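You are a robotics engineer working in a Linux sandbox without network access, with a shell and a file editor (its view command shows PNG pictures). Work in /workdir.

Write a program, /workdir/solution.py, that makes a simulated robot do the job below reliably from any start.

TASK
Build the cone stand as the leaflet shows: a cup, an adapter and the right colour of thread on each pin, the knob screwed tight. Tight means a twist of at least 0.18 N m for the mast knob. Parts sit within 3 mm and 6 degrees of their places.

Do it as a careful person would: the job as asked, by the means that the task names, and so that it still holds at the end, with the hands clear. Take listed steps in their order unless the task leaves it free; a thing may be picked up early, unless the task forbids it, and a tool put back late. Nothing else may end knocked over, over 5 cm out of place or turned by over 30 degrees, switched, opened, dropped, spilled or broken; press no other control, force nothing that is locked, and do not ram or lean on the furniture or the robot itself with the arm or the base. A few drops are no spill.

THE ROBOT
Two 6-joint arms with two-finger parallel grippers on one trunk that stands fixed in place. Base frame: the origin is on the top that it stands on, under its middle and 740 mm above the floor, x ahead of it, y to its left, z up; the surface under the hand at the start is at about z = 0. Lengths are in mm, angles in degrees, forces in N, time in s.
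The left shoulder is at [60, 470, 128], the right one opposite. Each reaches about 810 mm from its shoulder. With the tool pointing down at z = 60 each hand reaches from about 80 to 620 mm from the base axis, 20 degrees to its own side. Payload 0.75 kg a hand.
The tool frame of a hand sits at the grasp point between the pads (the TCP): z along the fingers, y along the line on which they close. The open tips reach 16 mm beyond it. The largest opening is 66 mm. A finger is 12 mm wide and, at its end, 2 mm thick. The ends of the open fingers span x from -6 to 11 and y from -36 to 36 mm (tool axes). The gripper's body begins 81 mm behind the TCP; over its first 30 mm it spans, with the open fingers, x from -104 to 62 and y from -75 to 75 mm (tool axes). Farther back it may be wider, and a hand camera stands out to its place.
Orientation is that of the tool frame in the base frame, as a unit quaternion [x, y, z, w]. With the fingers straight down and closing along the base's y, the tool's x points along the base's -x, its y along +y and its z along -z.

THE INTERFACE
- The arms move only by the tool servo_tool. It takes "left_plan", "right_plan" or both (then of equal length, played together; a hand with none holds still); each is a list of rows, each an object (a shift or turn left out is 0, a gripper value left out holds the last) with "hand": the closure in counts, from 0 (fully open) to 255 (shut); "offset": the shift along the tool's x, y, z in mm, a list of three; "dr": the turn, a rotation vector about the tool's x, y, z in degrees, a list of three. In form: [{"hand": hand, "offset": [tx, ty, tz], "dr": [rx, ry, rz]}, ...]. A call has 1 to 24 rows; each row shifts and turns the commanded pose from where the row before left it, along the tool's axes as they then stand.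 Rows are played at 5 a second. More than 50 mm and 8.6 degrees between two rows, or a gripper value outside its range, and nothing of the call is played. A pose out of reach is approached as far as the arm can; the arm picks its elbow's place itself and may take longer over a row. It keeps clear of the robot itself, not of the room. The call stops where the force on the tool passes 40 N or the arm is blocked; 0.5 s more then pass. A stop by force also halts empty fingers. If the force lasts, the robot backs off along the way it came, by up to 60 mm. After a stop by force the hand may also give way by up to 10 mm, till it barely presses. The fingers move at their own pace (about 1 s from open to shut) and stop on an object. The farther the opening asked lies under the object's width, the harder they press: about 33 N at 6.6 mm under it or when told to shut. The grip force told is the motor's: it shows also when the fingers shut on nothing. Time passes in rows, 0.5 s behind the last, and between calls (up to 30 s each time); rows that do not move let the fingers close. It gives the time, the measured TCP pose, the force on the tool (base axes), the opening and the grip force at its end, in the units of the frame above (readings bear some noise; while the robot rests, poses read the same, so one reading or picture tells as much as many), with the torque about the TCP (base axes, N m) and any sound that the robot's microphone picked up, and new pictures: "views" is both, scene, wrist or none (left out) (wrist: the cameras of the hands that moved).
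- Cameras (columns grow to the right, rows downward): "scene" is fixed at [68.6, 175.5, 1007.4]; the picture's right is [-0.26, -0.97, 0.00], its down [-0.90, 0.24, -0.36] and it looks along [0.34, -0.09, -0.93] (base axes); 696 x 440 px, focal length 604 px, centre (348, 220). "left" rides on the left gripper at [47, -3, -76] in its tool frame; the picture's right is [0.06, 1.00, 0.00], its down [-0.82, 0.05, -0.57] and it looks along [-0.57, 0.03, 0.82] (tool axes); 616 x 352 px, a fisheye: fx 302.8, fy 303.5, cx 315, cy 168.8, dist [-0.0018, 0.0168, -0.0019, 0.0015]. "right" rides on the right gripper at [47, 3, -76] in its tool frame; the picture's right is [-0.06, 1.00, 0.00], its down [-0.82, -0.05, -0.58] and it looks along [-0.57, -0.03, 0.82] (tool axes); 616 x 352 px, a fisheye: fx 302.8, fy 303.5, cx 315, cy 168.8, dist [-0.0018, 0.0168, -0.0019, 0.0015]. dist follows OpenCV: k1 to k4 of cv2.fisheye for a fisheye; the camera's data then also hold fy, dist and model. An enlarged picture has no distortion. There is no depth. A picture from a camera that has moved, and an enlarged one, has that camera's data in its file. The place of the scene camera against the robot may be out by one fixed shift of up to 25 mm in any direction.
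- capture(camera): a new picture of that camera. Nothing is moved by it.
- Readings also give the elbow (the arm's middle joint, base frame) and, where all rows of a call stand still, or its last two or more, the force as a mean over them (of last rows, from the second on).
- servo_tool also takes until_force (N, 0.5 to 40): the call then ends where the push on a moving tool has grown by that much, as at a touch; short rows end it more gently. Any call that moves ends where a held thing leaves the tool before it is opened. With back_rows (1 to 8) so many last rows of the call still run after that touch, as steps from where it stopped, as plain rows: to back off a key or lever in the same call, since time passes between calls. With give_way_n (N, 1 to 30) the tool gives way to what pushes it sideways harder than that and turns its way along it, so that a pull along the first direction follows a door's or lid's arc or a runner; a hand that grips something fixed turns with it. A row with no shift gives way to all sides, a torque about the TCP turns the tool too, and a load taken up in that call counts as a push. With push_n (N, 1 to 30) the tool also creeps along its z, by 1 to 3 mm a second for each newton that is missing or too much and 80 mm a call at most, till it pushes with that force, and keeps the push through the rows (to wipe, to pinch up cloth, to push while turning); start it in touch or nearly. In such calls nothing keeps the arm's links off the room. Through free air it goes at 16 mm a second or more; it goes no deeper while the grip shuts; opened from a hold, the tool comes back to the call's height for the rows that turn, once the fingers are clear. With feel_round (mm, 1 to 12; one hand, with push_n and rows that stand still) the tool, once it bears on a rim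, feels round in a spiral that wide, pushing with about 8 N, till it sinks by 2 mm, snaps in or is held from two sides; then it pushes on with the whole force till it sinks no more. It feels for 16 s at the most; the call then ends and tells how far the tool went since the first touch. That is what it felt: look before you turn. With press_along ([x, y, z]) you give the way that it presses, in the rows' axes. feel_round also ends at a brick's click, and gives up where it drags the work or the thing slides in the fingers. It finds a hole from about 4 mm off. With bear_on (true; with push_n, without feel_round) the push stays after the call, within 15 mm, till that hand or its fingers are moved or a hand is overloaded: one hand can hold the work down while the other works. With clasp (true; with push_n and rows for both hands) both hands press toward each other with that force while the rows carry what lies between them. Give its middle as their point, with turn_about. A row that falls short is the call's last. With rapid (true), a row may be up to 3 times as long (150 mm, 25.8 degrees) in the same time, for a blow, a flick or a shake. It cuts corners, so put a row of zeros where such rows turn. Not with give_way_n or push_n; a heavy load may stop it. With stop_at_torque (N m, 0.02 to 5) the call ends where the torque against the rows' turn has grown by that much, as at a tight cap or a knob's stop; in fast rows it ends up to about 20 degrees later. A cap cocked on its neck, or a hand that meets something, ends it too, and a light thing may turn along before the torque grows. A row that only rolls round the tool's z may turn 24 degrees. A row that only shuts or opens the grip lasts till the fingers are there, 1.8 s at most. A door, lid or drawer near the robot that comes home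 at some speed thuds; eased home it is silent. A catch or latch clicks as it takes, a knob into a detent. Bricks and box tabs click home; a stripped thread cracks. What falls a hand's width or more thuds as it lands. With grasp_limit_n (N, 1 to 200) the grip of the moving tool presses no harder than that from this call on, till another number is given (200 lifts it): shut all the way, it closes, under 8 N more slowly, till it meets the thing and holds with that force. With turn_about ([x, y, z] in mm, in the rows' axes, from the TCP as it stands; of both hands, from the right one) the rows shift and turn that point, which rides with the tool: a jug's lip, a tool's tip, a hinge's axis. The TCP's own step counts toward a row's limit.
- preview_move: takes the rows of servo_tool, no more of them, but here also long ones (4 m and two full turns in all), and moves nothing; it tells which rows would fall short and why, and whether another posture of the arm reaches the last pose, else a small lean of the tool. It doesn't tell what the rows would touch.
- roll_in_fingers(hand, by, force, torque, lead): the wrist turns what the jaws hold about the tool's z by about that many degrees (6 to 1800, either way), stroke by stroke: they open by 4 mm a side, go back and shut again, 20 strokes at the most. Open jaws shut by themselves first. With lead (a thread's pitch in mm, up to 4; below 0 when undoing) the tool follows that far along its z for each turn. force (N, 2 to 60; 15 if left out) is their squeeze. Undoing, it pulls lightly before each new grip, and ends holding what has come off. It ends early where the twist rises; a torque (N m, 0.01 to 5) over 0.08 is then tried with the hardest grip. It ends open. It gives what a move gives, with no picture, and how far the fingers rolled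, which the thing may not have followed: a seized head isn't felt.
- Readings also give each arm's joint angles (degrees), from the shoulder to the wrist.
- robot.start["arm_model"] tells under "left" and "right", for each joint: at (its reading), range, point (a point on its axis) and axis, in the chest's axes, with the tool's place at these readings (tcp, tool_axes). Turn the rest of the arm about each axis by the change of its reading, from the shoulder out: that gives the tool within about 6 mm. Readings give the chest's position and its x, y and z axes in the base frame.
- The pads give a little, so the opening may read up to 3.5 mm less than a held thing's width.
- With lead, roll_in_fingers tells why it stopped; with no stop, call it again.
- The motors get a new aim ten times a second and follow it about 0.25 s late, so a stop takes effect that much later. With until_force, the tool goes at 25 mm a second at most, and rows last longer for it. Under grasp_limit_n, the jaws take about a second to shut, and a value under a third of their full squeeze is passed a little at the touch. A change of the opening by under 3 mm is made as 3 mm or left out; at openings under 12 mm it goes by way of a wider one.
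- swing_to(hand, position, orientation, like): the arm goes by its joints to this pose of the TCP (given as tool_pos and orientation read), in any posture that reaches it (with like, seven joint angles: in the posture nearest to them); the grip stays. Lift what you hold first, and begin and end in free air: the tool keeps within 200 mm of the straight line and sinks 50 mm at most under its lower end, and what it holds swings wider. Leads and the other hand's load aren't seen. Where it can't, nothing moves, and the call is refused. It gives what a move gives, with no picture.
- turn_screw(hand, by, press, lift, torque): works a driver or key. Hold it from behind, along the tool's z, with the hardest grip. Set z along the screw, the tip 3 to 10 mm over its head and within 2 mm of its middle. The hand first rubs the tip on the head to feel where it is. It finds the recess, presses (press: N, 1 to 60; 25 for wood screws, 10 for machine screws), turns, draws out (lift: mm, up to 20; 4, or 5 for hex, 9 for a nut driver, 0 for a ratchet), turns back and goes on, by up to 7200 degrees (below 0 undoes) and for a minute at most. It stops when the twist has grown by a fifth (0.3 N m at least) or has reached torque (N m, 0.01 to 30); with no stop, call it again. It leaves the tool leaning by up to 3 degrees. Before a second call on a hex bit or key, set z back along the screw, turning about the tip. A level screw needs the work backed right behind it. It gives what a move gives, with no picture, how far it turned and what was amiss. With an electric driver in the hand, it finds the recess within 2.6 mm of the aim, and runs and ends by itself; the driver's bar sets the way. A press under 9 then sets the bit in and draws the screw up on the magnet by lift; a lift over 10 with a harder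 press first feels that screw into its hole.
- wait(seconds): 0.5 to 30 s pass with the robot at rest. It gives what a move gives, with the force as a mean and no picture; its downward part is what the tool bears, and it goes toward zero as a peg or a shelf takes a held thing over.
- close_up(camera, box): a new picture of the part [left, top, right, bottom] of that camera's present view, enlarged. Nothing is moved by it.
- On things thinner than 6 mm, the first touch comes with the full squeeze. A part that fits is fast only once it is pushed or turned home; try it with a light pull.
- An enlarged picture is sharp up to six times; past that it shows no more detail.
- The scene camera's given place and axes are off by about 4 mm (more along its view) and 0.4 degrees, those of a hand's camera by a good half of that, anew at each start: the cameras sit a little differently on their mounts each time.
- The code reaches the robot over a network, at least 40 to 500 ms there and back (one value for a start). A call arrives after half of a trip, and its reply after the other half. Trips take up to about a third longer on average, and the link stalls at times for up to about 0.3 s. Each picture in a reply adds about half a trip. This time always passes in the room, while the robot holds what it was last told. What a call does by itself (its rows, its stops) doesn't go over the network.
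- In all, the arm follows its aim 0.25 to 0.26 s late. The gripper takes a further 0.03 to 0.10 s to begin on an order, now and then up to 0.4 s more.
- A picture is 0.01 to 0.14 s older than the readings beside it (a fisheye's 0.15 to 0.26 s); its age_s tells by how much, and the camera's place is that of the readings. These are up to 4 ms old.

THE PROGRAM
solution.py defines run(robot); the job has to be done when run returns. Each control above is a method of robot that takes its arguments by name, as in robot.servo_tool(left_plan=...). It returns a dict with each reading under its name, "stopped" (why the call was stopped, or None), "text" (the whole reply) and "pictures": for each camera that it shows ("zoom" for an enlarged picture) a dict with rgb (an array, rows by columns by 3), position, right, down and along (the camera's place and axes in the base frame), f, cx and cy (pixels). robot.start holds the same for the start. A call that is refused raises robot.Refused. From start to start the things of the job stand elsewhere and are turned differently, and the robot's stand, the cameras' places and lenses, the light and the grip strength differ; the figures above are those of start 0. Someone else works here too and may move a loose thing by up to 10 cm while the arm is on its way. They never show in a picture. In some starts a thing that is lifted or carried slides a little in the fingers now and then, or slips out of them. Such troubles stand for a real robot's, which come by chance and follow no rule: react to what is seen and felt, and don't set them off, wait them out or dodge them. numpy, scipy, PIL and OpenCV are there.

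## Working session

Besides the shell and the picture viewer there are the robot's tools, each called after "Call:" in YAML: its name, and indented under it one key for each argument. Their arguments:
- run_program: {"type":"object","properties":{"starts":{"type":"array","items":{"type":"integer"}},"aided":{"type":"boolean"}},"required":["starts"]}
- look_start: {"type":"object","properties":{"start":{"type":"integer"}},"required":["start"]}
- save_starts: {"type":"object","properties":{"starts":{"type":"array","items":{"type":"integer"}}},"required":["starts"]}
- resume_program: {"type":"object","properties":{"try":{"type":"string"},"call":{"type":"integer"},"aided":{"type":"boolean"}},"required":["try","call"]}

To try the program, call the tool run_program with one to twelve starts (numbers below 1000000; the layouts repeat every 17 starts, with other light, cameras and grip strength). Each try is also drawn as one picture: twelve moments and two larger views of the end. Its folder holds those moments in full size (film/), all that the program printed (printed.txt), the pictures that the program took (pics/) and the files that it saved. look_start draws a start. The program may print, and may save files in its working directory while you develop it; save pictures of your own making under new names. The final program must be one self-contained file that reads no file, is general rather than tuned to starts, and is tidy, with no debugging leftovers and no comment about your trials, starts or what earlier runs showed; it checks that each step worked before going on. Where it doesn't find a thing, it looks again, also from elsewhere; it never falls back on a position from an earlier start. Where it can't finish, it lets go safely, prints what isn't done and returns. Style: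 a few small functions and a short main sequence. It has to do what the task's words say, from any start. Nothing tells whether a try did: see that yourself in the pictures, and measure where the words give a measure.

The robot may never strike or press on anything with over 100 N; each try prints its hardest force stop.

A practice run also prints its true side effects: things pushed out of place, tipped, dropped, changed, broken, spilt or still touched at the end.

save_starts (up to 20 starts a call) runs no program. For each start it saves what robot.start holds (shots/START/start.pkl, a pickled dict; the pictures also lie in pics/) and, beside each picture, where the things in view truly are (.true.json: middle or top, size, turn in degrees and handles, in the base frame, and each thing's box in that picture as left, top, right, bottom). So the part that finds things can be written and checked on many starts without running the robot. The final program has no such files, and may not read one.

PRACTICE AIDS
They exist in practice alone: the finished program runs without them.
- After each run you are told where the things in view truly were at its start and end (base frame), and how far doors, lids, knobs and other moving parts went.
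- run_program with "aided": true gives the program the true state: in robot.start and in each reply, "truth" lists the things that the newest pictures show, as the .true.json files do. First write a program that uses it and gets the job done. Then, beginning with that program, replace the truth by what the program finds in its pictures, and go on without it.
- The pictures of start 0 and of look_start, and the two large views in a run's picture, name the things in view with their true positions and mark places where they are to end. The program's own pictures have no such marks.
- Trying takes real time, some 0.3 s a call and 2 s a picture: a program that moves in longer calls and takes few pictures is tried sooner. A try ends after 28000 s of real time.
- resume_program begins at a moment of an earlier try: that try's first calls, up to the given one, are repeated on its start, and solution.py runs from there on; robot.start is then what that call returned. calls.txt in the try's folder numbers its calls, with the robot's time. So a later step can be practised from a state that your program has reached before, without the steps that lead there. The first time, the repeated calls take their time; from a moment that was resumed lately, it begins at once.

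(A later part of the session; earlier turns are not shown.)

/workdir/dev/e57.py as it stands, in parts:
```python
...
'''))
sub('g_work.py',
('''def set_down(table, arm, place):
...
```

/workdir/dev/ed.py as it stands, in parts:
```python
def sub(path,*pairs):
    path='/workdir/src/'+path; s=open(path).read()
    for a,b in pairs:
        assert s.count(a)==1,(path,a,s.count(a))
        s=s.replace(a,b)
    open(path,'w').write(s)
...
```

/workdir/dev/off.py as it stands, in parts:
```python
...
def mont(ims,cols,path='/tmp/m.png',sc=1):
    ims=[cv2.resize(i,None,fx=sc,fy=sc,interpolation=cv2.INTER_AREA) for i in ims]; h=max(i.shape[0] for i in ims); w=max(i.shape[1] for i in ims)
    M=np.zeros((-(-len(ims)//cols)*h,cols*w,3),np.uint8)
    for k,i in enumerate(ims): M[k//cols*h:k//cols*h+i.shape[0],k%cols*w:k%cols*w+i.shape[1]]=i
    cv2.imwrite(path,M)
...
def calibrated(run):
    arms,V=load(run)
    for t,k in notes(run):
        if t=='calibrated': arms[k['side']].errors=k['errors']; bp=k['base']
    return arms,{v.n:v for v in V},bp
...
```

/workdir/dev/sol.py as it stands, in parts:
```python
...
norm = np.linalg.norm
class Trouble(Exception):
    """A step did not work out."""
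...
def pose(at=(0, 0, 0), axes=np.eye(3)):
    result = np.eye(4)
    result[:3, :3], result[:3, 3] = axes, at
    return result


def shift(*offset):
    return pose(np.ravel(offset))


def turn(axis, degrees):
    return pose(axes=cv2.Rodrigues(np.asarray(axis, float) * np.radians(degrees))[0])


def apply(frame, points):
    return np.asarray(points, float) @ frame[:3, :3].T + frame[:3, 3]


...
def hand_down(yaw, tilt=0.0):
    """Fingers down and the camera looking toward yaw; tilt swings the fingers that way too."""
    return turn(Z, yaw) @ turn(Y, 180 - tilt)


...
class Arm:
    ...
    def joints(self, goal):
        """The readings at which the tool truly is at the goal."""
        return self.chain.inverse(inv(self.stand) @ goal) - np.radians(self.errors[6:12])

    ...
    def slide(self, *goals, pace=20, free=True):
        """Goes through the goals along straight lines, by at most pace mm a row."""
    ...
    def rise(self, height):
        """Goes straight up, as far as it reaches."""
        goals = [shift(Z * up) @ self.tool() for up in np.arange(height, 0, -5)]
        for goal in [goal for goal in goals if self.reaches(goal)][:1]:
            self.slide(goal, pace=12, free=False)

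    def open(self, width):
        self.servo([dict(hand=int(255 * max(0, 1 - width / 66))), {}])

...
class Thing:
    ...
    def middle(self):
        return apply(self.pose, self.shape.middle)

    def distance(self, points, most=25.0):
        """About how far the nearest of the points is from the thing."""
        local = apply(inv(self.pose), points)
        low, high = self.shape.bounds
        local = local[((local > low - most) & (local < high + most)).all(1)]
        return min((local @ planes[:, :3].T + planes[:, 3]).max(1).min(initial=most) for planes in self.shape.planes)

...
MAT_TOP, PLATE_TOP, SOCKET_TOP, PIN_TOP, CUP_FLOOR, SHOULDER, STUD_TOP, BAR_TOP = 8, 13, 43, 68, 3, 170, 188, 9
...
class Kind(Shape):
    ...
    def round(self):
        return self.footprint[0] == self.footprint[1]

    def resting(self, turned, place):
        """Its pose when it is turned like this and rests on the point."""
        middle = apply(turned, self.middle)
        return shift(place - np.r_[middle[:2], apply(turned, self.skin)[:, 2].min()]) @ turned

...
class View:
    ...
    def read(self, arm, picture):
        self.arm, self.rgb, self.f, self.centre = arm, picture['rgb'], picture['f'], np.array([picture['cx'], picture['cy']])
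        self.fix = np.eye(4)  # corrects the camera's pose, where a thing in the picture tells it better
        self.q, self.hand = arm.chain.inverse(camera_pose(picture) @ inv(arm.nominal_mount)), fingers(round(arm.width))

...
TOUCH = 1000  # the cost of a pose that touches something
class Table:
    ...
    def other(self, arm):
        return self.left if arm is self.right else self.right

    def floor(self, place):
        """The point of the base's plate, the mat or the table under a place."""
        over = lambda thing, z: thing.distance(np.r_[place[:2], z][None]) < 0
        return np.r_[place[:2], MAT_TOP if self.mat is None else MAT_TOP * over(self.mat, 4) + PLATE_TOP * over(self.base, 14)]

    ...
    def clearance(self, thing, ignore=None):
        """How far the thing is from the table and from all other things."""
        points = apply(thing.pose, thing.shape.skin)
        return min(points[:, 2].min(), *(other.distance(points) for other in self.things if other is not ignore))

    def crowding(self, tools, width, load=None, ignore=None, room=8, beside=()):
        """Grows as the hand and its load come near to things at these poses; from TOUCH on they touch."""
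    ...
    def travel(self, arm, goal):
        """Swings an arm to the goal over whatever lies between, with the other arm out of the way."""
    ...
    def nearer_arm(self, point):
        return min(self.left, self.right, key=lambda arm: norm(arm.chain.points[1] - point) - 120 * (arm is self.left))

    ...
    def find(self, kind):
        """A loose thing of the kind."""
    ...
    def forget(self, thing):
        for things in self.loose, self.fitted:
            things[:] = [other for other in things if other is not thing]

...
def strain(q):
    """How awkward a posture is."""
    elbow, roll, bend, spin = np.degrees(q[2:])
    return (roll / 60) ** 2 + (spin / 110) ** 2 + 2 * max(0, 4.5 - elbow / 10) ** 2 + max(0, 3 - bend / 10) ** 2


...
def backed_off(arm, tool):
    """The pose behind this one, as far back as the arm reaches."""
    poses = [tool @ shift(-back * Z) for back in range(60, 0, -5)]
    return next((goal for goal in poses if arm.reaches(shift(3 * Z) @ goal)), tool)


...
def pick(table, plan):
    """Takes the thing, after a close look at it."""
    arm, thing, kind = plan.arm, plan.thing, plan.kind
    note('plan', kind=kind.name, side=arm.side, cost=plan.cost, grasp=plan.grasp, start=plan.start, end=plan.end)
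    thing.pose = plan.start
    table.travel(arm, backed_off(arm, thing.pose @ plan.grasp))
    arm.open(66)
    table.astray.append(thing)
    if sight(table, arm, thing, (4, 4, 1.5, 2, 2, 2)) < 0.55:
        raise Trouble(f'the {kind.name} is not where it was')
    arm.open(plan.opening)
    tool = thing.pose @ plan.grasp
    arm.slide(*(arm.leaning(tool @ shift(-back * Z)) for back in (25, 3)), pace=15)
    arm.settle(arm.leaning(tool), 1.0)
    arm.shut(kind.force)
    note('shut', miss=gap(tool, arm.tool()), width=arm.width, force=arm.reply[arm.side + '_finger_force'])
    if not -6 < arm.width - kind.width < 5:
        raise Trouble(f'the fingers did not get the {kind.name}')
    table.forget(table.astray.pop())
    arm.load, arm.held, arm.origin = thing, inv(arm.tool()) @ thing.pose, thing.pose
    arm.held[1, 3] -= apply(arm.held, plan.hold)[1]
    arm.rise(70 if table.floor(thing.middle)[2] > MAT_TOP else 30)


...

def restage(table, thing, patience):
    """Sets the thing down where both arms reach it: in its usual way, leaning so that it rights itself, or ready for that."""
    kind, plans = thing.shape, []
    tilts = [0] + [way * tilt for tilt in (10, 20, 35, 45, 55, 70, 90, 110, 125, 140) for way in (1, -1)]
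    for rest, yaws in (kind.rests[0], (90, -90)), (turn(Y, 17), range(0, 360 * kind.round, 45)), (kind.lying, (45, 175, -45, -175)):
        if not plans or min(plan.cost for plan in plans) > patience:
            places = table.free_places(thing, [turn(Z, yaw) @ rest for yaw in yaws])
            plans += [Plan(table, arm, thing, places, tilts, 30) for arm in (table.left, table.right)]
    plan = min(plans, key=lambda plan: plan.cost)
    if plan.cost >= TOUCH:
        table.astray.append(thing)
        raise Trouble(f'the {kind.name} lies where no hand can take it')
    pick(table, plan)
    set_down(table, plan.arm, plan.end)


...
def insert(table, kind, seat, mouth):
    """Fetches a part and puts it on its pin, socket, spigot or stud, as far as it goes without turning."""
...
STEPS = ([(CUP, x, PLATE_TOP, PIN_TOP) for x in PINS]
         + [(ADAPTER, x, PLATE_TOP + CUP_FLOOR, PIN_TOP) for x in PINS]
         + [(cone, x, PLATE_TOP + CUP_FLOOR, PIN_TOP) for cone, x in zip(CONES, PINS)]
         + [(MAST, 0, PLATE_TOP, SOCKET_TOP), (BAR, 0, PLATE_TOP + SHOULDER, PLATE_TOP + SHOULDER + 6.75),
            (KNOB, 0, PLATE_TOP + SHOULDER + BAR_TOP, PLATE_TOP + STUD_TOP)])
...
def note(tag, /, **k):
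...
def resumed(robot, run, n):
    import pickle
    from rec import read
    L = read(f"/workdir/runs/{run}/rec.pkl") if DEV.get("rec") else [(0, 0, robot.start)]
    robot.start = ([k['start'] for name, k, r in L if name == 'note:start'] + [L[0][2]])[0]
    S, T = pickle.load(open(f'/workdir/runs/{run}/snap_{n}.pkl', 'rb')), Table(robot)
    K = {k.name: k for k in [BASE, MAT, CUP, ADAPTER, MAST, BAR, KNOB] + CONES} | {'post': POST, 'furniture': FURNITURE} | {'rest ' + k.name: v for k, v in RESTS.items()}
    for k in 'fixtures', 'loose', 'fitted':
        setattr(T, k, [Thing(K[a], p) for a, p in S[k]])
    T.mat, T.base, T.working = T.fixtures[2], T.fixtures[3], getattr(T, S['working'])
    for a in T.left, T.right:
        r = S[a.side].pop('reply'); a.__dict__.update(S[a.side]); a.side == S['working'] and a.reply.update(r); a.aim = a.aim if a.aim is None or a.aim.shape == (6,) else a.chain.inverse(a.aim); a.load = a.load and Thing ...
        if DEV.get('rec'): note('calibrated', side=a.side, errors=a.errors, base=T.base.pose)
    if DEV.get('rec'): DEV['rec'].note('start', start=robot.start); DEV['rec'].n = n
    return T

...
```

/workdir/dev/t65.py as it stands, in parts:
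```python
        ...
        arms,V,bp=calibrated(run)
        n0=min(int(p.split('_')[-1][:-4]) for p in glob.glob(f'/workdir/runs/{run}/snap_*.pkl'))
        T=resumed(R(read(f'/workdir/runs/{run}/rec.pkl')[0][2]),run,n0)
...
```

Call:
run_program:
  starts: [3432,3449,5001,5002,5003,5004,5005,5006,5007,5008,5009,5010]

```text
start 3432: the program ran to its end; ended at 1486 s after 723 calls; force stops 0; side effects: none; picture: runs/048_start3432/film.png
truly, at the start (base frame, mm): cone stand base middle [377.0, 50.0, 42.0], turned -90.0 degrees; spool cup middle [487.0, 255.0, 14.0], turned 90.0 degrees; cone adapter middle [322.0, 260.0, 26.0], turned 90.0 degrees; red embroidery cone middle [463.0, -246.0, 41.0], turned 128.0 degrees; spool cup middle [405.0, 255.0, 14.0], turned 90.0 degrees; cone adapter middle [254.0, 260.0, 26.0], turned 90.0 degrees; yellow embroidery cone middle [457.0, -155.0, 41.0], turned 90.0 degrees; spool cup middle [487.0, 335.0, 14.0], turned 90.0 degrees; cone adapter middle [322.0, 330.0, 26.0], turned 90.0 degrees; green embroidery cone middle [367.0, -233.0, 41.0], turned 90.0 degrees; spool cup middle [405.0, 335.0, 14.0], turned 90.0 degrees; cone adapter middle [254.0, 330.0, 26.0], turned 90.0 degrees; blue embroidery cone middle [367.0, -155.0, 41.0], turned 90.0 degrees; square mast middle [267.0, 46.0, 24.0], turned 130.0 degrees; thread guide bar middle [487.0, 50.0, 23.0], turned -90.0 degrees; mast knob middle [213.0, -87.0, 16.0], turned 170.0 degrees
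truly, at the end (base frame, mm): cone stand base middle [377.0, 50.0, 42.0], turned -90.0 degrees; spool cup middle [377.0, 102.0, 27.0], turned 179.0 degrees; cone adapter middle [378.0, 164.0, 42.0], turned 112.0 degrees; red embroidery cone middle [378.0, 163.0, 57.0], turned -154.0 degrees; spool cup middle [377.0, 164.0, 27.0], turned 0.0 degrees; cone adapter middle [377.0, 102.0, 42.0], turned 110.0 degrees; yellow embroidery cone middle [378.0, 102.0, 57.0], turned 174.0 degrees; spool cup middle [378.0, -64.0, 27.0], turned -32.0 degrees; cone adapter middle [378.0, -64.0, 42.0], turned -14.0 degrees; green embroidery cone middle [378.0, -3.0, 57.0], turned 147.0 degrees; spool cup middle [378.0, -2.0, 27.0], turned -30.0 degrees; cone adapter middle [378.0, -2.0, 42.0], turned 8.0 degrees; blue embroidery cone middle [378.0, -65.0, 57.0], turned 62.0 degrees; square mast middle [378.0, 50.0, 115.0], turned -1.0 degrees; thread guide bar middle [378.0, 50.0, 195.0], turned -90.0 degrees; mast knob middle [378.0, 50.0, 208.0], turned -43.0 degrees
The knob is tight, at 0.28 N m.

start 3449: the program ran to its end; ended at 996 s after 441 calls; force stops 0; side effects: none; picture: runs/048_start3449/film.png
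truly, at the start (base frame, mm): cone stand base middle [377.0, 50.0, 42.0], turned -90.0 degrees; spool cup middle [487.0, 255.0, 14.0], turned 90.0 degrees; cone adapter middle [322.0, 260.0, 26.0], turned 90.0 degrees; red embroidery cone middle [463.0, -246.0, 41.0], turned 128.0 degrees; spool cup middle [405.0, 255.0, 14.0], turned 90.0 degrees; cone adapter middle [254.0, 260.0, 26.0], turned 90.0 degrees; yellow embroidery cone middle [457.0, -155.0, 41.0], turned 90.0 degrees; spool cup middle [487.0, 335.0, 14.0], turned 90.0 degrees; cone adapter middle [322.0, 330.0, 26.0], turned 90.0 degrees; green embroidery cone middle [367.0, -233.0, 41.0], turned 90.0 degrees; spool cup middle [405.0, 335.0, 14.0], turned 90.0 degrees; cone adapter middle [254.0, 330.0, 26.0], turned 90.0 degrees; blue embroidery cone middle [367.0, -155.0, 41.0], turned 90.0 degrees; square mast middle [267.0, 46.0, 24.0], turned 130.0 degrees; thread guide bar middle [487.0, 50.0, 23.0], turned -90.0 degrees; mast knob middle [213.0, -87.0, 16.0], turned 170.0 degrees
truly, at the end (base frame, mm): cone stand base middle [377.0, 50.0, 42.0], turned -90.0 degrees; spool cup middle [377.0, 102.0, 27.0], turned -15.0 degrees; cone adapter middle [377.0, 102.0, 42.0], turned 108.0 degrees; red embroidery cone middle [378.0, 163.0, 57.0], turned -155.0 degrees; spool cup middle [377.0, 164.0, 27.0], turned 15.0 degrees; cone adapter middle [378.0, 164.0, 42.0], turned 93.0 degrees; yellow embroidery cone middle [365.0, -117.0, 26.0], turned 100.0 degrees; spool cup middle [377.0, -64.0, 27.0], turned -45.0 degrees; cone adapter middle [377.0, -3.0, 42.0], turned 99.0 degrees; green embroidery cone middle [367.0, -233.0, 41.0], turned 90.0 degrees; spool cup middle [377.0, -3.0, 27.0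], turned -30.0 degrees; cone adapter middle [377.0, -64.0, 42.0], turned 30.0 degrees; blue embroidery cone middle [367.0, -156.0, 41.0], turned 91.0 degrees; square mast middle [267.0, 46.0, 24.0], turned 114.0 degrees; thread guide bar middle [487.0, 50.0, 23.0], turned -90.0 degrees; mast knob middle [213.0, -87.0, 16.0], turned 170.0 degrees
Setback: a move was stopped: stopped in row 11 (right hand): the held thing left the tool; the commanded pose is now the measured one.
Setback: the yellow cone lies where no hand can take it.
Setback: the yellow cone lies where no hand can take it.
Setback: the yellow cone lies where no hand can take it.
Setback: the yellow cone lies where no hand can take it.
Setback: the yellow cone lies where no hand can take it.
Setback: the yellow cone lies where no hand can take it.
Setback: the yellow cone lies where no hand can take it.
Setback: the yellow cone lies where no hand can take it.
Setback: the yellow cone lies where no hand can take it.
Gave up, as the yellow cone lies where no hand can take it. Not done: yellow cone, green cone, blue cone, mast, bar, knob

start 5001: the program ran to its end; ended at 1293 s after 715 calls; force stops 0; side effects: none; picture: runs/048_start5001/film.png
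truly, at the start (base frame, mm): cone stand base middle [377.0, 150.0, 42.0], turned -90.0 degrees; spool cup middle [487.0, 355.0, 14.0], turned 90.0 degrees; cone adapter middle [337.0, 328.0, 26.0], turned 69.0 degrees; red embroidery cone middle [470.0, -137.0, 41.0], turned 106.0 degrees; spool cup middle [405.0, 355.0, 14.0], turned 90.0 degrees; cone adapter middle [254.0, 360.0, 26.0], turned 90.0 degrees; yellow embroidery cone middle [494.0, -50.0, 41.0], turned -152.0 degrees; spool cup middle [487.0, 435.0, 14.0], turned 90.0 degrees; cone adapter middle [322.0, 430.0, 26.0], turned 90.0 degrees; green embroidery cone middle [374.0, -120.0, 41.0], turned -105.0 degrees; spool cup middle [405.0, 435.0, 14.0], turned 90.0 degrees; cone adapter middle [254.0, 430.0, 26.0], turned 90.0 degrees; blue embroidery cone middle [367.0, -55.0, 41.0], turned 90.0 degrees; square mast middle [267.0, 146.0, 24.0], turned 134.0 degrees; thread guide bar middle [487.0, 150.0, 23.0], turned -90.0 degrees; mast knob middle [213.0, 39.0, 16.0], turned 178.0 degrees
truly, at the end (base frame, mm): cone stand base middle [377.0, 150.0, 42.0], turned -90.0 degrees; spool cup middle [377.0, 201.0, 27.0], turned -1.0 degrees; cone adapter middle [377.0, 98.0, 42.0], turned 85.0 degrees; red embroidery cone middle [377.0, 264.0, 57.0], turned -153.0 degrees; spool cup middle [377.0, 264.0, 27.0], turned 45.0 degrees; cone adapter middle [377.0, 263.0, 42.0], turned 101.0 degrees; yellow embroidery cone middle [377.0, 202.0, 57.0], turned -121.0 degrees; spool cup middle [377.0, 36.0, 27.0], turned -45.0 degrees; cone adapter middle [378.0, 202.0, 42.0], turned -31.0 degrees; green embroidery cone middle [376.0, 97.0, 57.0], turned -93.0 degrees; spool cup middle [377.0, 98.0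, 27.0], turned -30.0 degrees; cone adapter middle [378.0, 36.0, 42.0], turned 90.0 degrees; blue embroidery cone middle [378.0, 35.0, 57.0], turned 85.0 degrees; square mast middle [377.0, 150.0, 115.0], turned -1.0 degrees; thread guide bar middle [377.0, 150.0, 195.0], turned -88.0 degrees; mast knob middle [377.0, 150.0, 208.0], turned 133.0 degrees
Setback: the yellow cone is not in the fingers as it should be.
Setback: a part did not stay where it was put.
The knob is tight, at 0.27 N m.

start 5002: the program ran to its end; ended at 1296 s after 693 calls; force stops 0; side effects: none; picture: runs/048_start5002/film.png
truly, at the start (base frame, mm): cone stand base middle [377.0, 150.0, 42.0], turned -90.0 degrees; spool cup middle [487.0, 355.0, 14.0], turned 90.0 degrees; cone adapter middle [322.0, 360.0, 26.0], turned 90.0 degrees; red embroidery cone middle [436.0, -228.0, 17.0], turned 16.0 degrees; spool cup middle [405.0, 355.0, 14.0], turned 90.0 degrees; cone adapter middle [254.0, 360.0, 26.0], turned 90.0 degrees; yellow embroidery cone middle [480.0, -60.0, 41.0], turned 161.0 degrees; spool cup middle [487.0, 435.0, 14.0], turned 90.0 degrees; cone adapter middle [322.0, 430.0, 26.0], turned 90.0 degrees; green embroidery cone middle [363.0, -142.0, 41.0], turned 20.0 degrees; spool cup middle [405.0, 435.0, 14.0], turned 90.0 degrees; cone adapter middle [260.0, 443.0, 26.0], turned -134.0 degrees; blue embroidery cone middle [367.0, -55.0, 41.0], turned 90.0 degrees; square mast middle [267.0, 146.0, 24.0], turned 128.0 degrees; thread guide bar middle [487.0, 150.0, 23.0], turned -90.0 degrees; mast knob middle [213.0, -100.0, 16.0], turned 87.0 degrees
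truly, at the end (base frame, mm): cone stand base middle [377.0, 150.0, 42.0], turned -90.0 degrees; spool cup middle [377.0, 202.0, 27.0], turned 88.0 degrees; cone adapter middle [378.0, 202.0, 42.0], turned 110.0 degrees; red embroidery cone middle [377.0, 264.0, 57.0], turned 17.0 degrees; spool cup middle [377.0, 264.0, 27.0], turned 14.0 degrees; cone adapter middle [378.0, 264.0, 42.0], turned 126.0 degrees; yellow embroidery cone middle [379.0, 203.0, 57.0], turned -155.0 degrees; spool cup middle [377.0, 36.0, 27.0], turned -46.0 degrees; cone adapter middle [377.0, 98.0, 42.0], turned 42.0 degrees; green embroidery cone middle [378.0, 97.0, 57.0], turned 28.0 degrees; spool cup middle [378.0, 98.0, 27.0], turned -31.0 degrees; cone adapter middle [377.0, 36.0, 42.0], turned -105.0 degrees; blue embroidery cone middle [377.0, 35.0, 57.0], turned 91.0 degrees; square mast middle [377.0, 150.0, 115.0], turned -1.0 degrees; thread guide bar middle [377.0, 150.0, 195.0], turned -89.0 degrees; mast knob middle [377.0, 150.0, 208.0], turned -74.0 degrees
Setback: the fingers did not get the cup.
The knob is tight, at 0.28 N m.

start 5003: the program ran to its end; ended at 1308 s after 644 calls; force stops 0; side effects: none; picture: runs/048_start5003/film.png
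truly, at the start (base frame, mm): cone stand base middle [377.0, 150.0, 42.0], turned -90.0 degrees; spool cup middle [487.0, 355.0, 14.0], turned 90.0 degrees; cone adapter middle [322.0, 360.0, 26.0], turned 90.0 degrees; red embroidery cone middle [594.0, -142.0, 17.0], turned -86.0 degrees; spool cup middle [405.0, 355.0, 14.0], turned 90.0 degrees; cone adapter middle [254.0, 360.0, 26.0], turned 90.0 degrees; yellow embroidery cone middle [457.0, -55.0, 41.0], turned 90.0 degrees; spool cup middle [487.0, 435.0, 14.0], turned 90.0 degrees; cone adapter middle [322.0, 430.0, 26.0], turned 90.0 degrees; green embroidery cone middle [388.0, -254.0, 33.0], turned -53.0 degrees; spool cup middle [405.0, 435.0, 14.0], turned 90.0 degrees; cone adapter middle [254.0, 430.0, 26.0], turned 90.0 degrees; blue embroidery cone middle [367.0, -55.0, 41.0], turned 90.0 degrees; square mast middle [267.0, 146.0, 24.0], turned 134.0 degrees; thread guide bar middle [487.0, 150.0, 23.0], turned -90.0 degrees; mast knob middle [244.0, -64.0, 16.0], turned -122.0 degrees
truly, at the end (base frame, mm): cone stand base middle [377.0, 150.0, 42.0], turned -90.0 degrees; spool cup middle [378.0, 202.0, 27.0], turned 2.0 degrees; cone adapter middle [377.0, 264.0, 42.0], turned 124.0 degrees; red embroidery cone middle [377.0, 264.0, 57.0], turned -87.0 degrees; spool cup middle [377.0, 264.0, 27.0], turned 0.0 degrees; cone adapter middle [378.0, 202.0, 42.0], turned 92.0 degrees; yellow embroidery cone middle [379.0, 202.0, 57.0], turned 152.0 degrees; spool cup middle [377.0, 36.0, 27.0], turned -44.0 degrees; cone adapter middle [378.0, 36.0, 42.0], turned 48.0 degrees; green embroidery cone middle [378.0, 98.0, 57.0], turned 38.0 degrees; spool cup middle [377.0, 98.0, 27.0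], turned -44.0 degrees; cone adapter middle [378.0, 98.0, 42.0], turned 116.0 degrees; blue embroidery cone middle [378.0, 35.0, 57.0], turned 90.0 degrees; square mast middle [377.0, 150.0, 115.0], turned -2.0 degrees; thread guide bar middle [377.0, 150.0, 195.0], turned -91.0 degrees; mast knob middle [377.0, 150.0, 208.0], turned 162.0 degrees
Setback: the adapter is not where it was.
The knob is tight, at 0.29 N m.

start 5004: the program ran to its end; ended at 1145 s after 623 calls; force stops 0; side effects: none; picture: runs/048_start5004/film.png
truly, at the start (base frame, mm): cone stand base middle [376.0, 137.0, 42.0], turned 79.0 degrees; spool cup middle [487.0, 355.0, 14.0], turned 90.0 degrees; cone adapter middle [322.0, 360.0, 26.0], turned 90.0 degrees; red embroidery cone middle [504.0, -99.0, 41.0], turned -168.0 degrees; spool cup middle [405.0, 355.0, 14.0], turned 90.0 degrees; cone adapter middle [254.0, 360.0, 26.0], turned 90.0 degrees; yellow embroidery cone middle [499.0, -29.0, 41.0], turned -48.0 degrees; spool cup middle [487.0, 435.0, 14.0], turned 90.0 degrees; cone adapter middle [322.0, 430.0, 26.0], turned 90.0 degrees; green embroidery cone middle [351.0, -120.0, 41.0], turned 110.0 degrees; spool cup middle [405.0, 435.0, 14.0], turned 90.0 degrees; cone adapter middle [254.0, 430.0, 26.0], turned 90.0 degrees; blue embroidery cone middle [367.0, -55.0, 41.0], turned 90.0 degrees; square mast middle [267.0, 146.0, 24.0], turned 123.0 degrees; thread guide bar middle [487.0, 150.0, 23.0], turned -90.0 degrees; mast knob middle [235.0, -22.0, 16.0], turned 41.0 degrees
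truly, at the end (base frame, mm): cone stand base middle [376.0, 137.0, 42.0], turned 79.0 degrees; spool cup middle [366.0, 86.0, 27.0], turned -10.0 degrees; cone adapter middle [367.0, 86.0, 42.0], turned 80.0 degrees; red embroidery cone middle [355.0, 24.0, 57.0], turned -163.0 degrees; spool cup middle [355.0, 25.0, 27.0], turned 124.0 degrees; cone adapter middle [354.0, 25.0, 42.0], turned 56.0 degrees; yellow embroidery cone middle [367.0, 86.0, 57.0], turned -33.0 degrees; spool cup middle [399.0, 249.0, 27.0], turned 124.0 degrees; cone adapter middle [386.0, 188.0, 42.0], turned 114.0 degrees; green embroidery cone middle [387.0, 187.0, 57.0], turned 178.0 degrees; spool cup middle [386.0, 188.0, 27.0], turned 125.0 degrees; cone adapter middle [399.0, 249.0, 42.0], turned 128.0 degrees; blue embroidery cone middle [399.0, 248.0, 57.0], turned 112.0 degrees; square mast middle [376.0, 137.0, 115.0], turned -13.0 degrees; thread guide bar middle [376.0, 137.0, 195.0], turned -101.0 degrees; mast knob middle [376.0, 137.0, 208.0], turned -59.0 degrees
Setback: the adapter is not where it was.
The knob is tight, at 0.28 N m.

start 5005: the program ran to its end; ended at 1522 s after 735 calls; force stops 0; side effects: none; picture: runs/048_start5005/film.png
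truly, at the start (base frame, mm): cone stand base middle [377.0, 150.0, 42.0], turned -90.0 degrees; spool cup middle [487.0, 355.0, 14.0], turned 90.0 degrees; cone adapter middle [322.0, 360.0, 26.0], turned 90.0 degrees; red embroidery cone middle [582.0, -192.0, 17.0], turned -121.0 degrees; spool cup middle [405.0, 355.0, 14.0], turned 90.0 degrees; cone adapter middle [254.0, 360.0, 26.0], turned 90.0 degrees; yellow embroidery cone middle [434.0, -52.0, 41.0], turned -118.0 degrees; spool cup middle [487.0, 435.0, 14.0], turned 90.0 degrees; cone adapter middle [322.0, 430.0, 26.0], turned 90.0 degrees; green embroidery cone middle [367.0, -133.0, 41.0], turned 90.0 degrees; spool cup middle [405.0, 435.0, 14.0], turned 90.0 degrees; cone adapter middle [254.0, 430.0, 26.0], turned 90.0 degrees; blue embroidery cone middle [367.0, -55.0, 41.0], turned 90.0 degrees; square mast middle [267.0, 146.0, 24.0], turned 126.0 degrees; thread guide bar middle [487.0, 150.0, 23.0], turned -90.0 degrees; mast knob middle [263.0, 0.0, 16.0], turned -140.0 degrees
truly, at the end (base frame, mm): cone stand base middle [377.0, 150.0, 42.0], turned -90.0 degrees; spool cup middle [377.0, 202.0, 27.0], turned -165.0 degrees; cone adapter middle [377.0, 264.0, 42.0], turned 125.0 degrees; red embroidery cone middle [377.0, 264.0, 57.0], turned 97.0 degrees; spool cup middle [377.0, 264.0, 27.0], turned 0.0 degrees; cone adapter middle [377.0, 202.0, 42.0], turned 109.0 degrees; yellow embroidery cone middle [378.0, 202.0, 57.0], turned -39.0 degrees; spool cup middle [377.0, 36.0, 27.0], turned -45.0 degrees; cone adapter middle [377.0, 36.0, 42.0], turned 103.0 degrees; green embroidery cone middle [378.0, 97.0, 57.0], turned 108.0 degrees; spool cup middle [377.0, 98.0,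 27.0], turned -30.0 degrees; cone adapter middle [377.0, 98.0, 42.0], turned 106.0 degrees; blue embroidery cone middle [377.0, 35.0, 57.0], turned 87.0 degrees; square mast middle [377.0, 150.0, 115.0], turned -1.0 degrees; thread guide bar middle [377.0, 150.0, 195.0], turned -91.0 degrees; mast knob middle [377.0, 150.0, 208.0], turned 132.0 degrees
Setback: the red cone is not in the fingers as it should be.
Setback: a part did not stay where it was put.
Setback: the green cone is not in the fingers as it should be.
Setback: a part did not stay where it was put.
The knob is tight, at 0.28 N m.

start 5006: the program ran to its end; ended at 1379 s after 643 calls; force stops 0; side effects: none; picture: runs/048_start5006/film.png
truly, at the start (base frame, mm): cone stand base middle [377.0, 150.0, 42.0], turned -90.0 degrees; spool cup middle [487.0, 355.0, 14.0], turned 90.0 degrees; cone adapter middle [322.0, 360.0, 26.0], turned 90.0 degrees; red embroidery cone middle [480.0, -120.0, 41.0], turned 147.0 degrees; spool cup middle [405.0, 355.0, 14.0], turned 90.0 degrees; cone adapter middle [254.0, 360.0, 26.0], turned 90.0 degrees; yellow embroidery cone middle [457.0, -55.0, 41.0], turned 90.0 degrees; spool cup middle [487.0, 435.0, 14.0], turned 90.0 degrees; cone adapter middle [322.0, 430.0, 26.0], turned 90.0 degrees; green embroidery cone middle [371.0, -119.0, 41.0], turned 170.0 degrees; spool cup middle [405.0, 435.0, 14.0], turned 90.0 degrees; cone adapter middle [254.0, 430.0, 26.0], turned 90.0 degrees; blue embroidery cone middle [367.0, -55.0, 41.0], turned 90.0 degrees; square mast middle [267.0, 146.0, 24.0], turned 133.0 degrees; thread guide bar middle [487.0, 150.0, 23.0], turned -90.0 degrees; mast knob middle [279.0, -15.0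, 16.0], turned 162.0 degrees
truly, at the end (base frame, mm): cone stand base middle [377.0, 150.0, 42.0], turned -90.0 degrees; spool cup middle [378.0, 202.0, 27.0], turned -164.0 degrees; cone adapter middle [378.0, 202.0, 42.0], turned 110.0 degrees; red embroidery cone middle [378.0, 263.0, 57.0], turned -138.0 degrees; spool cup middle [377.0, 264.0, 27.0], turned 0.0 degrees; cone adapter middle [377.0, 264.0, 42.0], turned 84.0 degrees; yellow embroidery cone middle [379.0, 201.0, 57.0], turned 151.0 degrees; spool cup middle [377.0, 36.0, 27.0], turned -45.0 degrees; cone adapter middle [377.0, 36.0, 42.0], turned 98.0 degrees; green embroidery cone middle [378.0, 98.0, 57.0], turned -158.0 degrees; spool cup middle [377.0, 98.0, 27.0], turned 131.0 degrees; cone adapter middle [378.0, 98.0, 42.0], turned 111.0 degrees; blue embroidery cone middle [376.0, 35.0, 57.0], turned 91.0 degrees; square mast middle [377.0, 150.0, 115.0], turned -1.0 degrees; thread guide bar middle [377.0, 150.0, 195.0], turned -91.0 degrees; mast knob middle [377.0, 150.0, 208.0], turned 82.0 degrees
The knob is tight, at 0.27 N m.

start 5007: the program ran to its end; ended at 1348 s after 741 calls; force stops 0; side effects: none; picture: runs/048_start5007/film.png
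truly, at the start (base frame, mm): cone stand base middle [377.0, 150.0, 42.0], turned -90.0 degrees; spool cup middle [487.0, 355.0, 14.0], turned 90.0 degrees; cone adapter middle [322.0, 360.0, 26.0], turned 90.0 degrees; red embroidery cone middle [486.0, -115.0, 41.0], turned 118.0 degrees; spool cup middle [405.0, 355.0, 14.0], turned 90.0 degrees; cone adapter middle [254.0, 360.0, 26.0], turned 90.0 degrees; yellow embroidery cone middle [457.0, -55.0, 41.0], turned 90.0 degrees; spool cup middle [487.0, 435.0, 14.0], turned 90.0 degrees; cone adapter middle [322.0, 430.0, 26.0], turned 90.0 degrees; green embroidery cone middle [379.0, -234.0, 17.0], turned -3.0 degrees; spool cup middle [405.0, 435.0, 14.0], turned 90.0 degrees; cone adapter middle [254.0, 430.0, 26.0], turned 90.0 degrees; blue embroidery cone middle [367.0, -55.0, 41.0], turned 90.0 degrees; square mast middle [267.0, 146.0, 24.0], turned 138.0 degrees; thread guide bar middle [487.0, 150.0, 23.0], turned -90.0 degrees; mast knob middle [243.0, -38.0, 16.0], turned -167.0 degrees
truly, at the end (base frame, mm): cone stand base middle [377.0, 150.0, 42.0], turned -90.0 degrees; spool cup middle [378.0, 202.0, 27.0], turned -166.0 degrees; cone adapter middle [377.0, 264.0, 42.0], turned 101.0 degrees; red embroidery cone middle [377.0, 265.0, 57.0], turned -171.0 degrees; spool cup middle [377.0, 264.0, 27.0], turned 14.0 degrees; cone adapter middle [378.0, 202.0, 42.0], turned 92.0 degrees; yellow embroidery cone middle [379.0, 202.0, 57.0], turned 150.0 degrees; spool cup middle [378.0, 98.0, 27.0], turned -31.0 degrees; cone adapter middle [378.0, 36.0, 42.0], turned 99.0 degrees; green embroidery cone middle [377.0, 98.0, 57.0], turned 81.0 degrees; spool cup middle [377.0, 37.0, 27.0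], turned -46.0 degrees; cone adapter middle [377.0, 98.0, 42.0], turned 115.0 degrees; blue embroidery cone middle [378.0, 35.0, 57.0], turned 87.0 degrees; square mast middle [377.0, 150.0, 115.0], turned -1.0 degrees; thread guide bar middle [377.0, 150.0, 195.0], turned -89.0 degrees; mast knob middle [377.0, 150.0, 208.0], turned 106.0 degrees
Setback: the knob is not where it was.
The knob is tight, at 0.27 N m.

start 5008: the program ran to its end; ended at 1474 s after 690 calls; force stops 0; side effects: none; picture: runs/048_start5008/film.png
truly, at the start (base frame, mm): cone stand base middle [397.0, 154.0, 42.0], turned 80.0 degrees; spool cup middle [487.0, 355.0, 14.0], turned 90.0 degrees; cone adapter middle [322.0, 360.0, 26.0], turned 90.0 degrees; red embroidery cone middle [590.0, -107.0, 17.0], turned -109.0 degrees; spool cup middle [405.0, 355.0, 14.0], turned 90.0 degrees; cone adapter middle [254.0, 360.0, 26.0], turned 90.0 degrees; yellow embroidery cone middle [457.0, -55.0, 41.0], turned 90.0 degrees; spool cup middle [487.0, 435.0, 14.0], turned 90.0 degrees; cone adapter middle [322.0, 430.0, 26.0], turned 90.0 degrees; green embroidery cone middle [376.0, -126.0, 41.0], turned 123.0 degrees; spool cup middle [405.0, 435.0, 14.0], turned 90.0 degrees; cone adapter middle [254.0, 430.0, 26.0], turned 90.0 degrees; blue embroidery cone middle [367.0, -55.0, 41.0], turned 90.0 degrees; square mast middle [267.0, 146.0, 24.0], turned 167.0 degrees; thread guide bar middle [487.0, 150.0, 23.0], turned -90.0 degrees; mast knob middle [281.0, 5.0, 16.0], turned 30.0 degrees
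truly, at the end (base frame, mm): cone stand base middle [397.0, 154.0, 42.0], turned 80.0 degrees; spool cup middle [389.0, 103.0, 27.0], turned 171.0 degrees; cone adapter middle [378.0, 42.0, 42.0], turned 81.0 degrees; red embroidery cone middle [378.0, 41.0, 57.0], turned -46.0 degrees; spool cup middle [378.0, 42.0, 27.0], turned 126.0 degrees; cone adapter middle [418.0, 266.0, 42.0], turned 88.0 degrees; yellow embroidery cone middle [388.0, 102.0, 57.0], turned 114.0 degrees; spool cup middle [418.0, 266.0, 27.0], turned -40.0 degrees; cone adapter middle [407.0, 205.0, 42.0], turned 115.0 degrees; green embroidery cone middle [408.0, 204.0, 57.0], turned 156.0 degrees; spool cup middle [407.0, 205.0, 27.0], turned 111.0 degrees; cone adapter middle [389.0, 102.0, 42.0], turned 37.0 degrees; blue embroidery cone middle [419.0, 265.0, 57.0], turned 123.0 degrees; square mast middle [397.0, 154.0, 115.0], turned -12.0 degrees; thread guide bar middle [398.0, 153.0, 195.0], turned -101.0 degrees; mast knob middle [397.0, 154.0, 208.0], turned -150.0 degrees
Setback: the knob is not in the fingers as it should be.
The knob is tight, at 0.27 N m.

start 5009: the program ran to its end; ended at 1463 s after 702 calls; force stops 0; side effects: none; picture: runs/048_start5009/film.png
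truly, at the start (base frame, mm): cone stand base middle [377.0, 150.0, 42.0], turned -90.0 degrees; spool cup middle [487.0, 355.0, 14.0], turned 90.0 degrees; cone adapter middle [322.0, 360.0, 26.0], turned 90.0 degrees; red embroidery cone middle [477.0, -138.0, 41.0], turned 21.0 degrees; spool cup middle [405.0, 355.0, 14.0], turned 90.0 degrees; cone adapter middle [254.0, 360.0, 26.0], turned 90.0 degrees; yellow embroidery cone middle [506.0, -28.0, 41.0], turned -151.0 degrees; spool cup middle [487.0, 435.0, 14.0], turned 90.0 degrees; cone adapter middle [322.0, 430.0, 26.0], turned 90.0 degrees; green embroidery cone middle [358.0, -192.0, 37.0], turned 36.0 degrees; spool cup middle [405.0, 435.0, 14.0], turned 90.0 degrees; cone adapter middle [254.0, 430.0, 26.0], turned 90.0 degrees; blue embroidery cone middle [367.0, -55.0, 41.0], turned 90.0 degrees; square mast middle [267.0, 146.0, 24.0], turned 139.0 degrees; thread guide bar middle [487.0, 150.0, 23.0], turned -90.0 degrees; mast knob middle [243.0, 7.0, 16.0], turned -33.0 degrees
truly, at the end (base frame, mm): cone stand base middle [377.0, 150.0, 42.0], turned -90.0 degrees; spool cup middle [378.0, 202.0, 27.0], turned -164.0 degrees; cone adapter middle [377.0, 264.0, 42.0], turned 108.0 degrees; red embroidery cone middle [376.0, 263.0, 57.0], turned 143.0 degrees; spool cup middle [377.0, 263.0, 27.0], turned 165.0 degrees; cone adapter middle [378.0, 202.0, 42.0], turned 75.0 degrees; yellow embroidery cone middle [377.0, 202.0, 57.0], turned -120.0 degrees; spool cup middle [377.0, 35.0, 27.0], turned -44.0 degrees; cone adapter middle [377.0, 36.0, 42.0], turned 123.0 degrees; green embroidery cone middle [377.0, 98.0, 57.0], turned 68.0 degrees; spool cup middle [377.0, 97.0, 27.0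], turned -29.0 degrees; cone adapter middle [377.0, 98.0, 42.0], turned -113.0 degrees; blue embroidery cone middle [377.0, 35.0, 57.0], turned 88.0 degrees; square mast middle [377.0, 150.0, 115.0], turned -2.0 degrees; thread guide bar middle [377.0, 150.0, 195.0], turned -91.0 degrees; mast knob middle [377.0, 150.0, 208.0], turned -115.0 degrees
Setback: a move was stopped: stopped in row 11 (left hand): the held thing left the tool; the commanded pose is now the measured one.
The knob is tight, at 0.28 N m.

start 5010: the program ran to its end; ended at 1327 s after 671 calls; force stops 0; side effects: none; picture: runs/048_start5010/film.png
truly, at the start (base frame, mm): cone stand base middle [377.0, 100.0, 42.0], turned -90.0 degrees; spool cup middle [487.0, 305.0, 14.0], turned 90.0 degrees; cone adapter middle [322.0, 310.0, 26.0], turned 90.0 degrees; red embroidery cone middle [514.0, -180.0, 41.0], turned -160.0 degrees; spool cup middle [405.0, 305.0, 14.0], turned 90.0 degrees; cone adapter middle [254.0, 310.0, 26.0], turned 90.0 degrees; yellow embroidery cone middle [432.0, -119.0, 41.0], turned -62.0 degrees; spool cup middle [487.0, 385.0, 14.0], turned 90.0 degrees; cone adapter middle [322.0, 380.0, 26.0], turned 90.0 degrees; green embroidery cone middle [370.0, -215.0, 41.0], turned -18.0 degrees; spool cup middle [405.0, 385.0, 14.0], turned 90.0 degrees; cone adapter middle [254.0, 380.0, 26.0], turned 90.0 degrees; blue embroidery cone middle [364.0, -119.0, 41.0], turned -27.0 degrees; square mast middle [267.0, 96.0, 24.0], turned 131.0 degrees; thread guide bar middle [487.0, 100.0, 23.0], turned -90.0 degrees; mast knob middle [259.0, -162.0, 16.0], turned -5.0 degrees
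truly, at the end (base frame, mm): cone stand base middle [377.0, 100.0, 42.0], turned -90.0 degrees; spool cup middle [377.0, 49.0, 27.0], turned -179.0 degrees; cone adapter middle [377.0, 152.0, 42.0], turned 115.0 degrees; red embroidery cone middle [377.0, 213.0, 57.0], turned -42.0 degrees; spool cup middle [377.0, 214.0, 27.0], turned -13.0 degrees; cone adapter middle [377.0, 214.0, 42.0], turned 90.0 degrees; yellow embroidery cone middle [377.0, 152.0, 57.0], turned -14.0 degrees; spool cup middle [377.0, -14.0, 27.0], turned -43.0 degrees; cone adapter middle [377.0, 48.0, 42.0], turned 101.0 degrees; green embroidery cone middle [378.0, 48.0, 57.0], turned 77.0 degrees; spool cup middle [377.0, 152.0, 27.0], turned 137.0 degrees; cone adapter middle [377.0, -14.0, 42.0], turned 34.0 degrees; blue embroidery cone middle [377.0, -14.0, 57.0], turned 20.0 degrees; square mast middle [377.0, 100.0, 115.0], turned -2.0 degrees; thread guide bar middle [377.0, 100.0, 195.0], turned -91.0 degrees; mast knob middle [377.0, 100.0, 208.0], turned -125.0 degrees
The knob is tight, at 0.28 N m.
```

```bash
cd /workdir/dev; grep -E "refound|TROUBLE|snap" ../runs/048_start3449/log.txt | tail -22 | head -8 | cut -c1-140; for r in 5001 5005 5008; do grep -B3 -E "TROUBLE.*fingers as" ../runs/048_start$r/log.txt | grep -E "gauge|shut" | cut -c1-130; done; N=$(grep refound ../runs/048_start3449/log.txt | head -1 | cut -d' ' -f1); cat > t68.py <<E
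from off import *
ims=[]
for run,n in [('048_start3449',$N)]+[(r,int(l.split()[0])) for r in ('048_start5001','048_start5005','048_start5008') for l in open(f'/workdir/runs/{r}/log.txt') if 'fingers as' in l]:
    arms,V,bp=calibrated(run); n=max(m for m in V if m<=n); im=cv2.resize(V[n].rgb[...,::-1],(300,300),interpolation=cv2.INTER_AREA); cv2.putText(im,run[9:]+' '+str(n),(3,16),0,.6,(255,0,255),2); ims.append(im)
mont(ims,5)
E
python t68.py
```

```text
239 snap fitted=7
265 snap fitted=8
313 snap fitted=9
326 TROUBLE what=a move was stopped: stopped in row 11 (right hand): the held thing left the tool; the commanded pose is now the measured on
345 refound kind=yellow cone middle=[ 363.26 -124.69   24.04] z=[-1.    0.04 -0.09]
345 TROUBLE what=the yellow cone lies where no hand can take it
356 refound kind=yellow cone middle=[ 361.62 -122.27   26.46] z=[-0.99  0.06 -0.1 ]
356 TROUBLE what=the yellow cone lies where no hand can take it
332 shut miss=[-0.55  0.48  0.95  0.1   0.1   0.12] width=34.20 force=14.60
336   fit gauge yellow cone score=0.31 tries=10 moved=[ 0.4  -0.2  -0.08  0.54  0.88 -0.32]
336   fit gauge yellow cone score=0.38 tries=10 moved=[10.9  -0.05 -0.43  0.35 11.09 -0.13]
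314   fit gauge red cone score=0.26 tries=10 moved=[-0.53  0.17 -1.58 -0.94 -0.2   0.14]
314   fit gauge red cone score=0.34 tries=10 moved=[ 0.93 -0.01 -3.11 -0.13  4.42  0.03]
407 shut miss=[-0.76  0.11  0.48 -0.03  0.13 -0.05] width=35.30 force=14.40
411   fit gauge green cone score=0.23 tries=10 moved=[ 0.89  1.97  1.77 -1.1   0.77  0.72]
411   fit gauge green cone score=0.28 tries=10 moved=[ 3.99 -2.23  1.34  1.42  6.89 -0.85]
520   fit gauge knob score=0.22 tries=10 moved=[ 1.24  0.69  0.74 -0.27 -0.82  0.19]
520   fit gauge knob score=0.31 tries=10 moved=[ 1.02  1.45 -2.07 -0.01  4.59  0.28]
```

View /tmp/m.png

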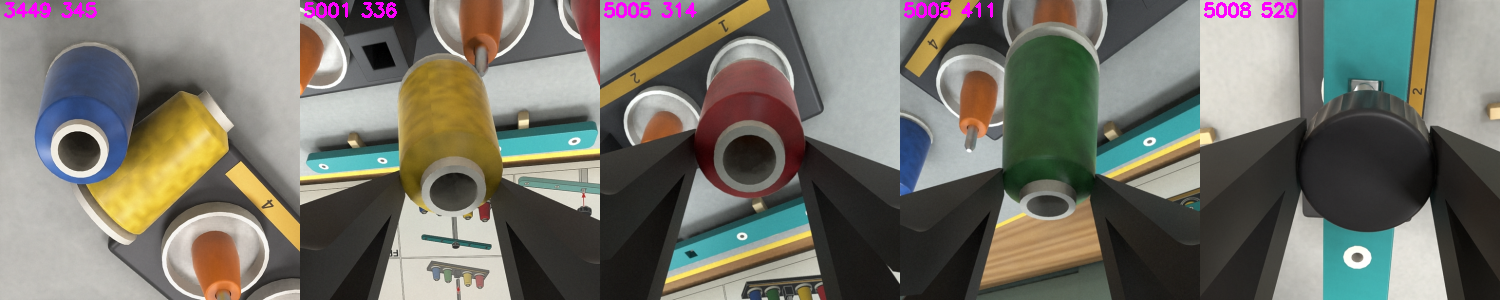

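```bash
cd /workdir/dev; cat > e64.py <<'E'
from ed import *
sub('g_work.py',
('''def restage(table''','''def pushes(table, arm, thing):
    """The ways to push a thing to more room with shut fingers: the cost, the tool's pose at the start, and the stroke."""
    points = apply(thing.pose, thing.shape.skin)
    low = points[:, 2].min()
    others = [other for other in table.things if other is not thing and (other is not table.mat or low < MAT_TOP / 2)]
    for yaw in range(0, 360, 15):
        way = turn(Z, yaw)[:3, 0]
        gaps = [min(other.distance(points + way * length) for other in others) for length in range(0, 71, 10)]
        behind = thing.middle + way * (((points - thing.middle) @ way).min() - 12)
        for steps, up, roll in itertools.product((3, 5, 7), (4, 10), (0, 90, 180, 270)):
            start, stroke = shift(*behind[:2], low + up + 16) @ hand_down(yaw + roll), way * (10 * steps + 6)
            tools = [shift(step) @ start for step in (40 * Z, 0 * Z, stroke / 2, stroke, stroke + 40 * Z)]
            if min(gaps[:steps + 1]) > min(gaps[0], 0) - 2 and gaps[steps] > gaps[0] + 4 and all(map(arm.reaches, tools)):
                yield table.crowding(tools, 0, ignore=thing, room=4) + strain(arm.joints(start)) + steps - gaps[steps], start, stroke


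def shove(table, thing):
    """Pushes a thing out of a place where the fingers cannot get round it, if there is a way."""
    arm = table.nearer_arm(thing.middle)
    cost, start, stroke = min(pushes(table, arm, thing), key=lambda push: push[0], default=(TOUCH, None, None))
    note('shove', cost=cost, start=start, stroke=stroke)
    if cost < TOUCH / 2:
        table.travel(arm, backed_off(arm, start))
        arm.open(0)
        arm.slide(start, pace=12)
        arm.slide(shift(stroke) @ start, pace=4, free=False)
        arm.rise(70)
        thing.pose = shift(stroke) @ thing.pose


def restage(table'''),
('''        table.astray.append(thing)
        raise Trouble(f'the {kind.name} lies where no hand can take it')''','''        table.astray.append(thing)
        shove(table, thing)
        raise Trouble(f'the {kind.name} lay where no hand could take it')'''))
E
python e64.py; cat ../src/*.py > sol.py; cat > t69.py <<'E'
from off import *
import glob, multiprocessing as mp
class R(FakeRobot):
    Refused=KeyError
sol.note=lambda *a,**k: None
run='048_start5006'; start=read(f'/workdir/runs/{run}/rec.pkl')[0][2]
ns=sorted(int(p.split('_')[-1][:-4]) for p in glob.glob(f'/workdir/runs/{run}/snap_*.pkl'))
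class Stop(Exception): pass
def takeable(T,t):
    def pick(table,plan): raise Stop
    sol.pick=pick; sol.shove=lambda *a: None
    try: restage(T,t,400)
    except Stop: return True
    except Trouble: return False
def one(seed):
    rng=np.random.default_rng(seed); step=[5,6,9,10,14][seed%5]; T=resumed(R(start),run,ns[step]); kind=STEPS[step][0]
    t=T.find(kind); T.forget(t)
    while True:
        p=T.floor(rng.uniform((200,-150),(520,400)))
        if p[2]>MAT_TOP: continue
        t.pose=kind.resting(turn(Z,rng.uniform(0,360))@kind.lying,p)
        pts=apply(t.pose,kind.skin); g=min(o.distance(pts) for o in T.things if o is not T.mat)
        if 0<g<2 and T.clearance(t)>-1: break
    T.loose.insert(0,t)
    if takeable(T,t): return kind.name,'free'
    t0=time.time(); c,s,stroke=min(pushes(T,T.nearer_arm(t.middle),t),key=lambda p:p[0],default=(TOUCH,0,0)); dt=time.time()-t0
    if c>=TOUCH/2: return kind.name,'NO PUSH',t.middle.round(),round(c)
    t.pose=kind.resting(pose(np.zeros(3),t.pose[:3,:3]),T.floor(t.middle+stroke*(1-6/norm(stroke))))
    return kind.name,'pushed',takeable(T,t),round(c),round(dt,1)
with mp.Pool(4) as P: res=P.map(one,range(60))
print(sum(r[1]=='free' for r in res),'free'); [print(r) for r in res if r[1]!='free']
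E
nproc; time python t69.py
```

```text
2
53 free
('adapter', 'NO PUSH', array([520., 209.,  18.]), 1030)
('adapter', 'NO PUSH', array([393., -12.,  18.]), 1000)
('adapter', 'pushed', True, -3, 5.1)
('adapter', 'NO PUSH', array([506.,  15.,  18.]), 1000)
('yellow cone', 'pushed', True, 8, 2.1)
('adapter', 'NO PUSH', array([288., 191.,  18.]), 1001)
('adapter', 'NO PUSH', array([518.,  47.,  18.]), 1000)
real	5m52.027s
user	11m2.109s
sys	0m0.459s
```

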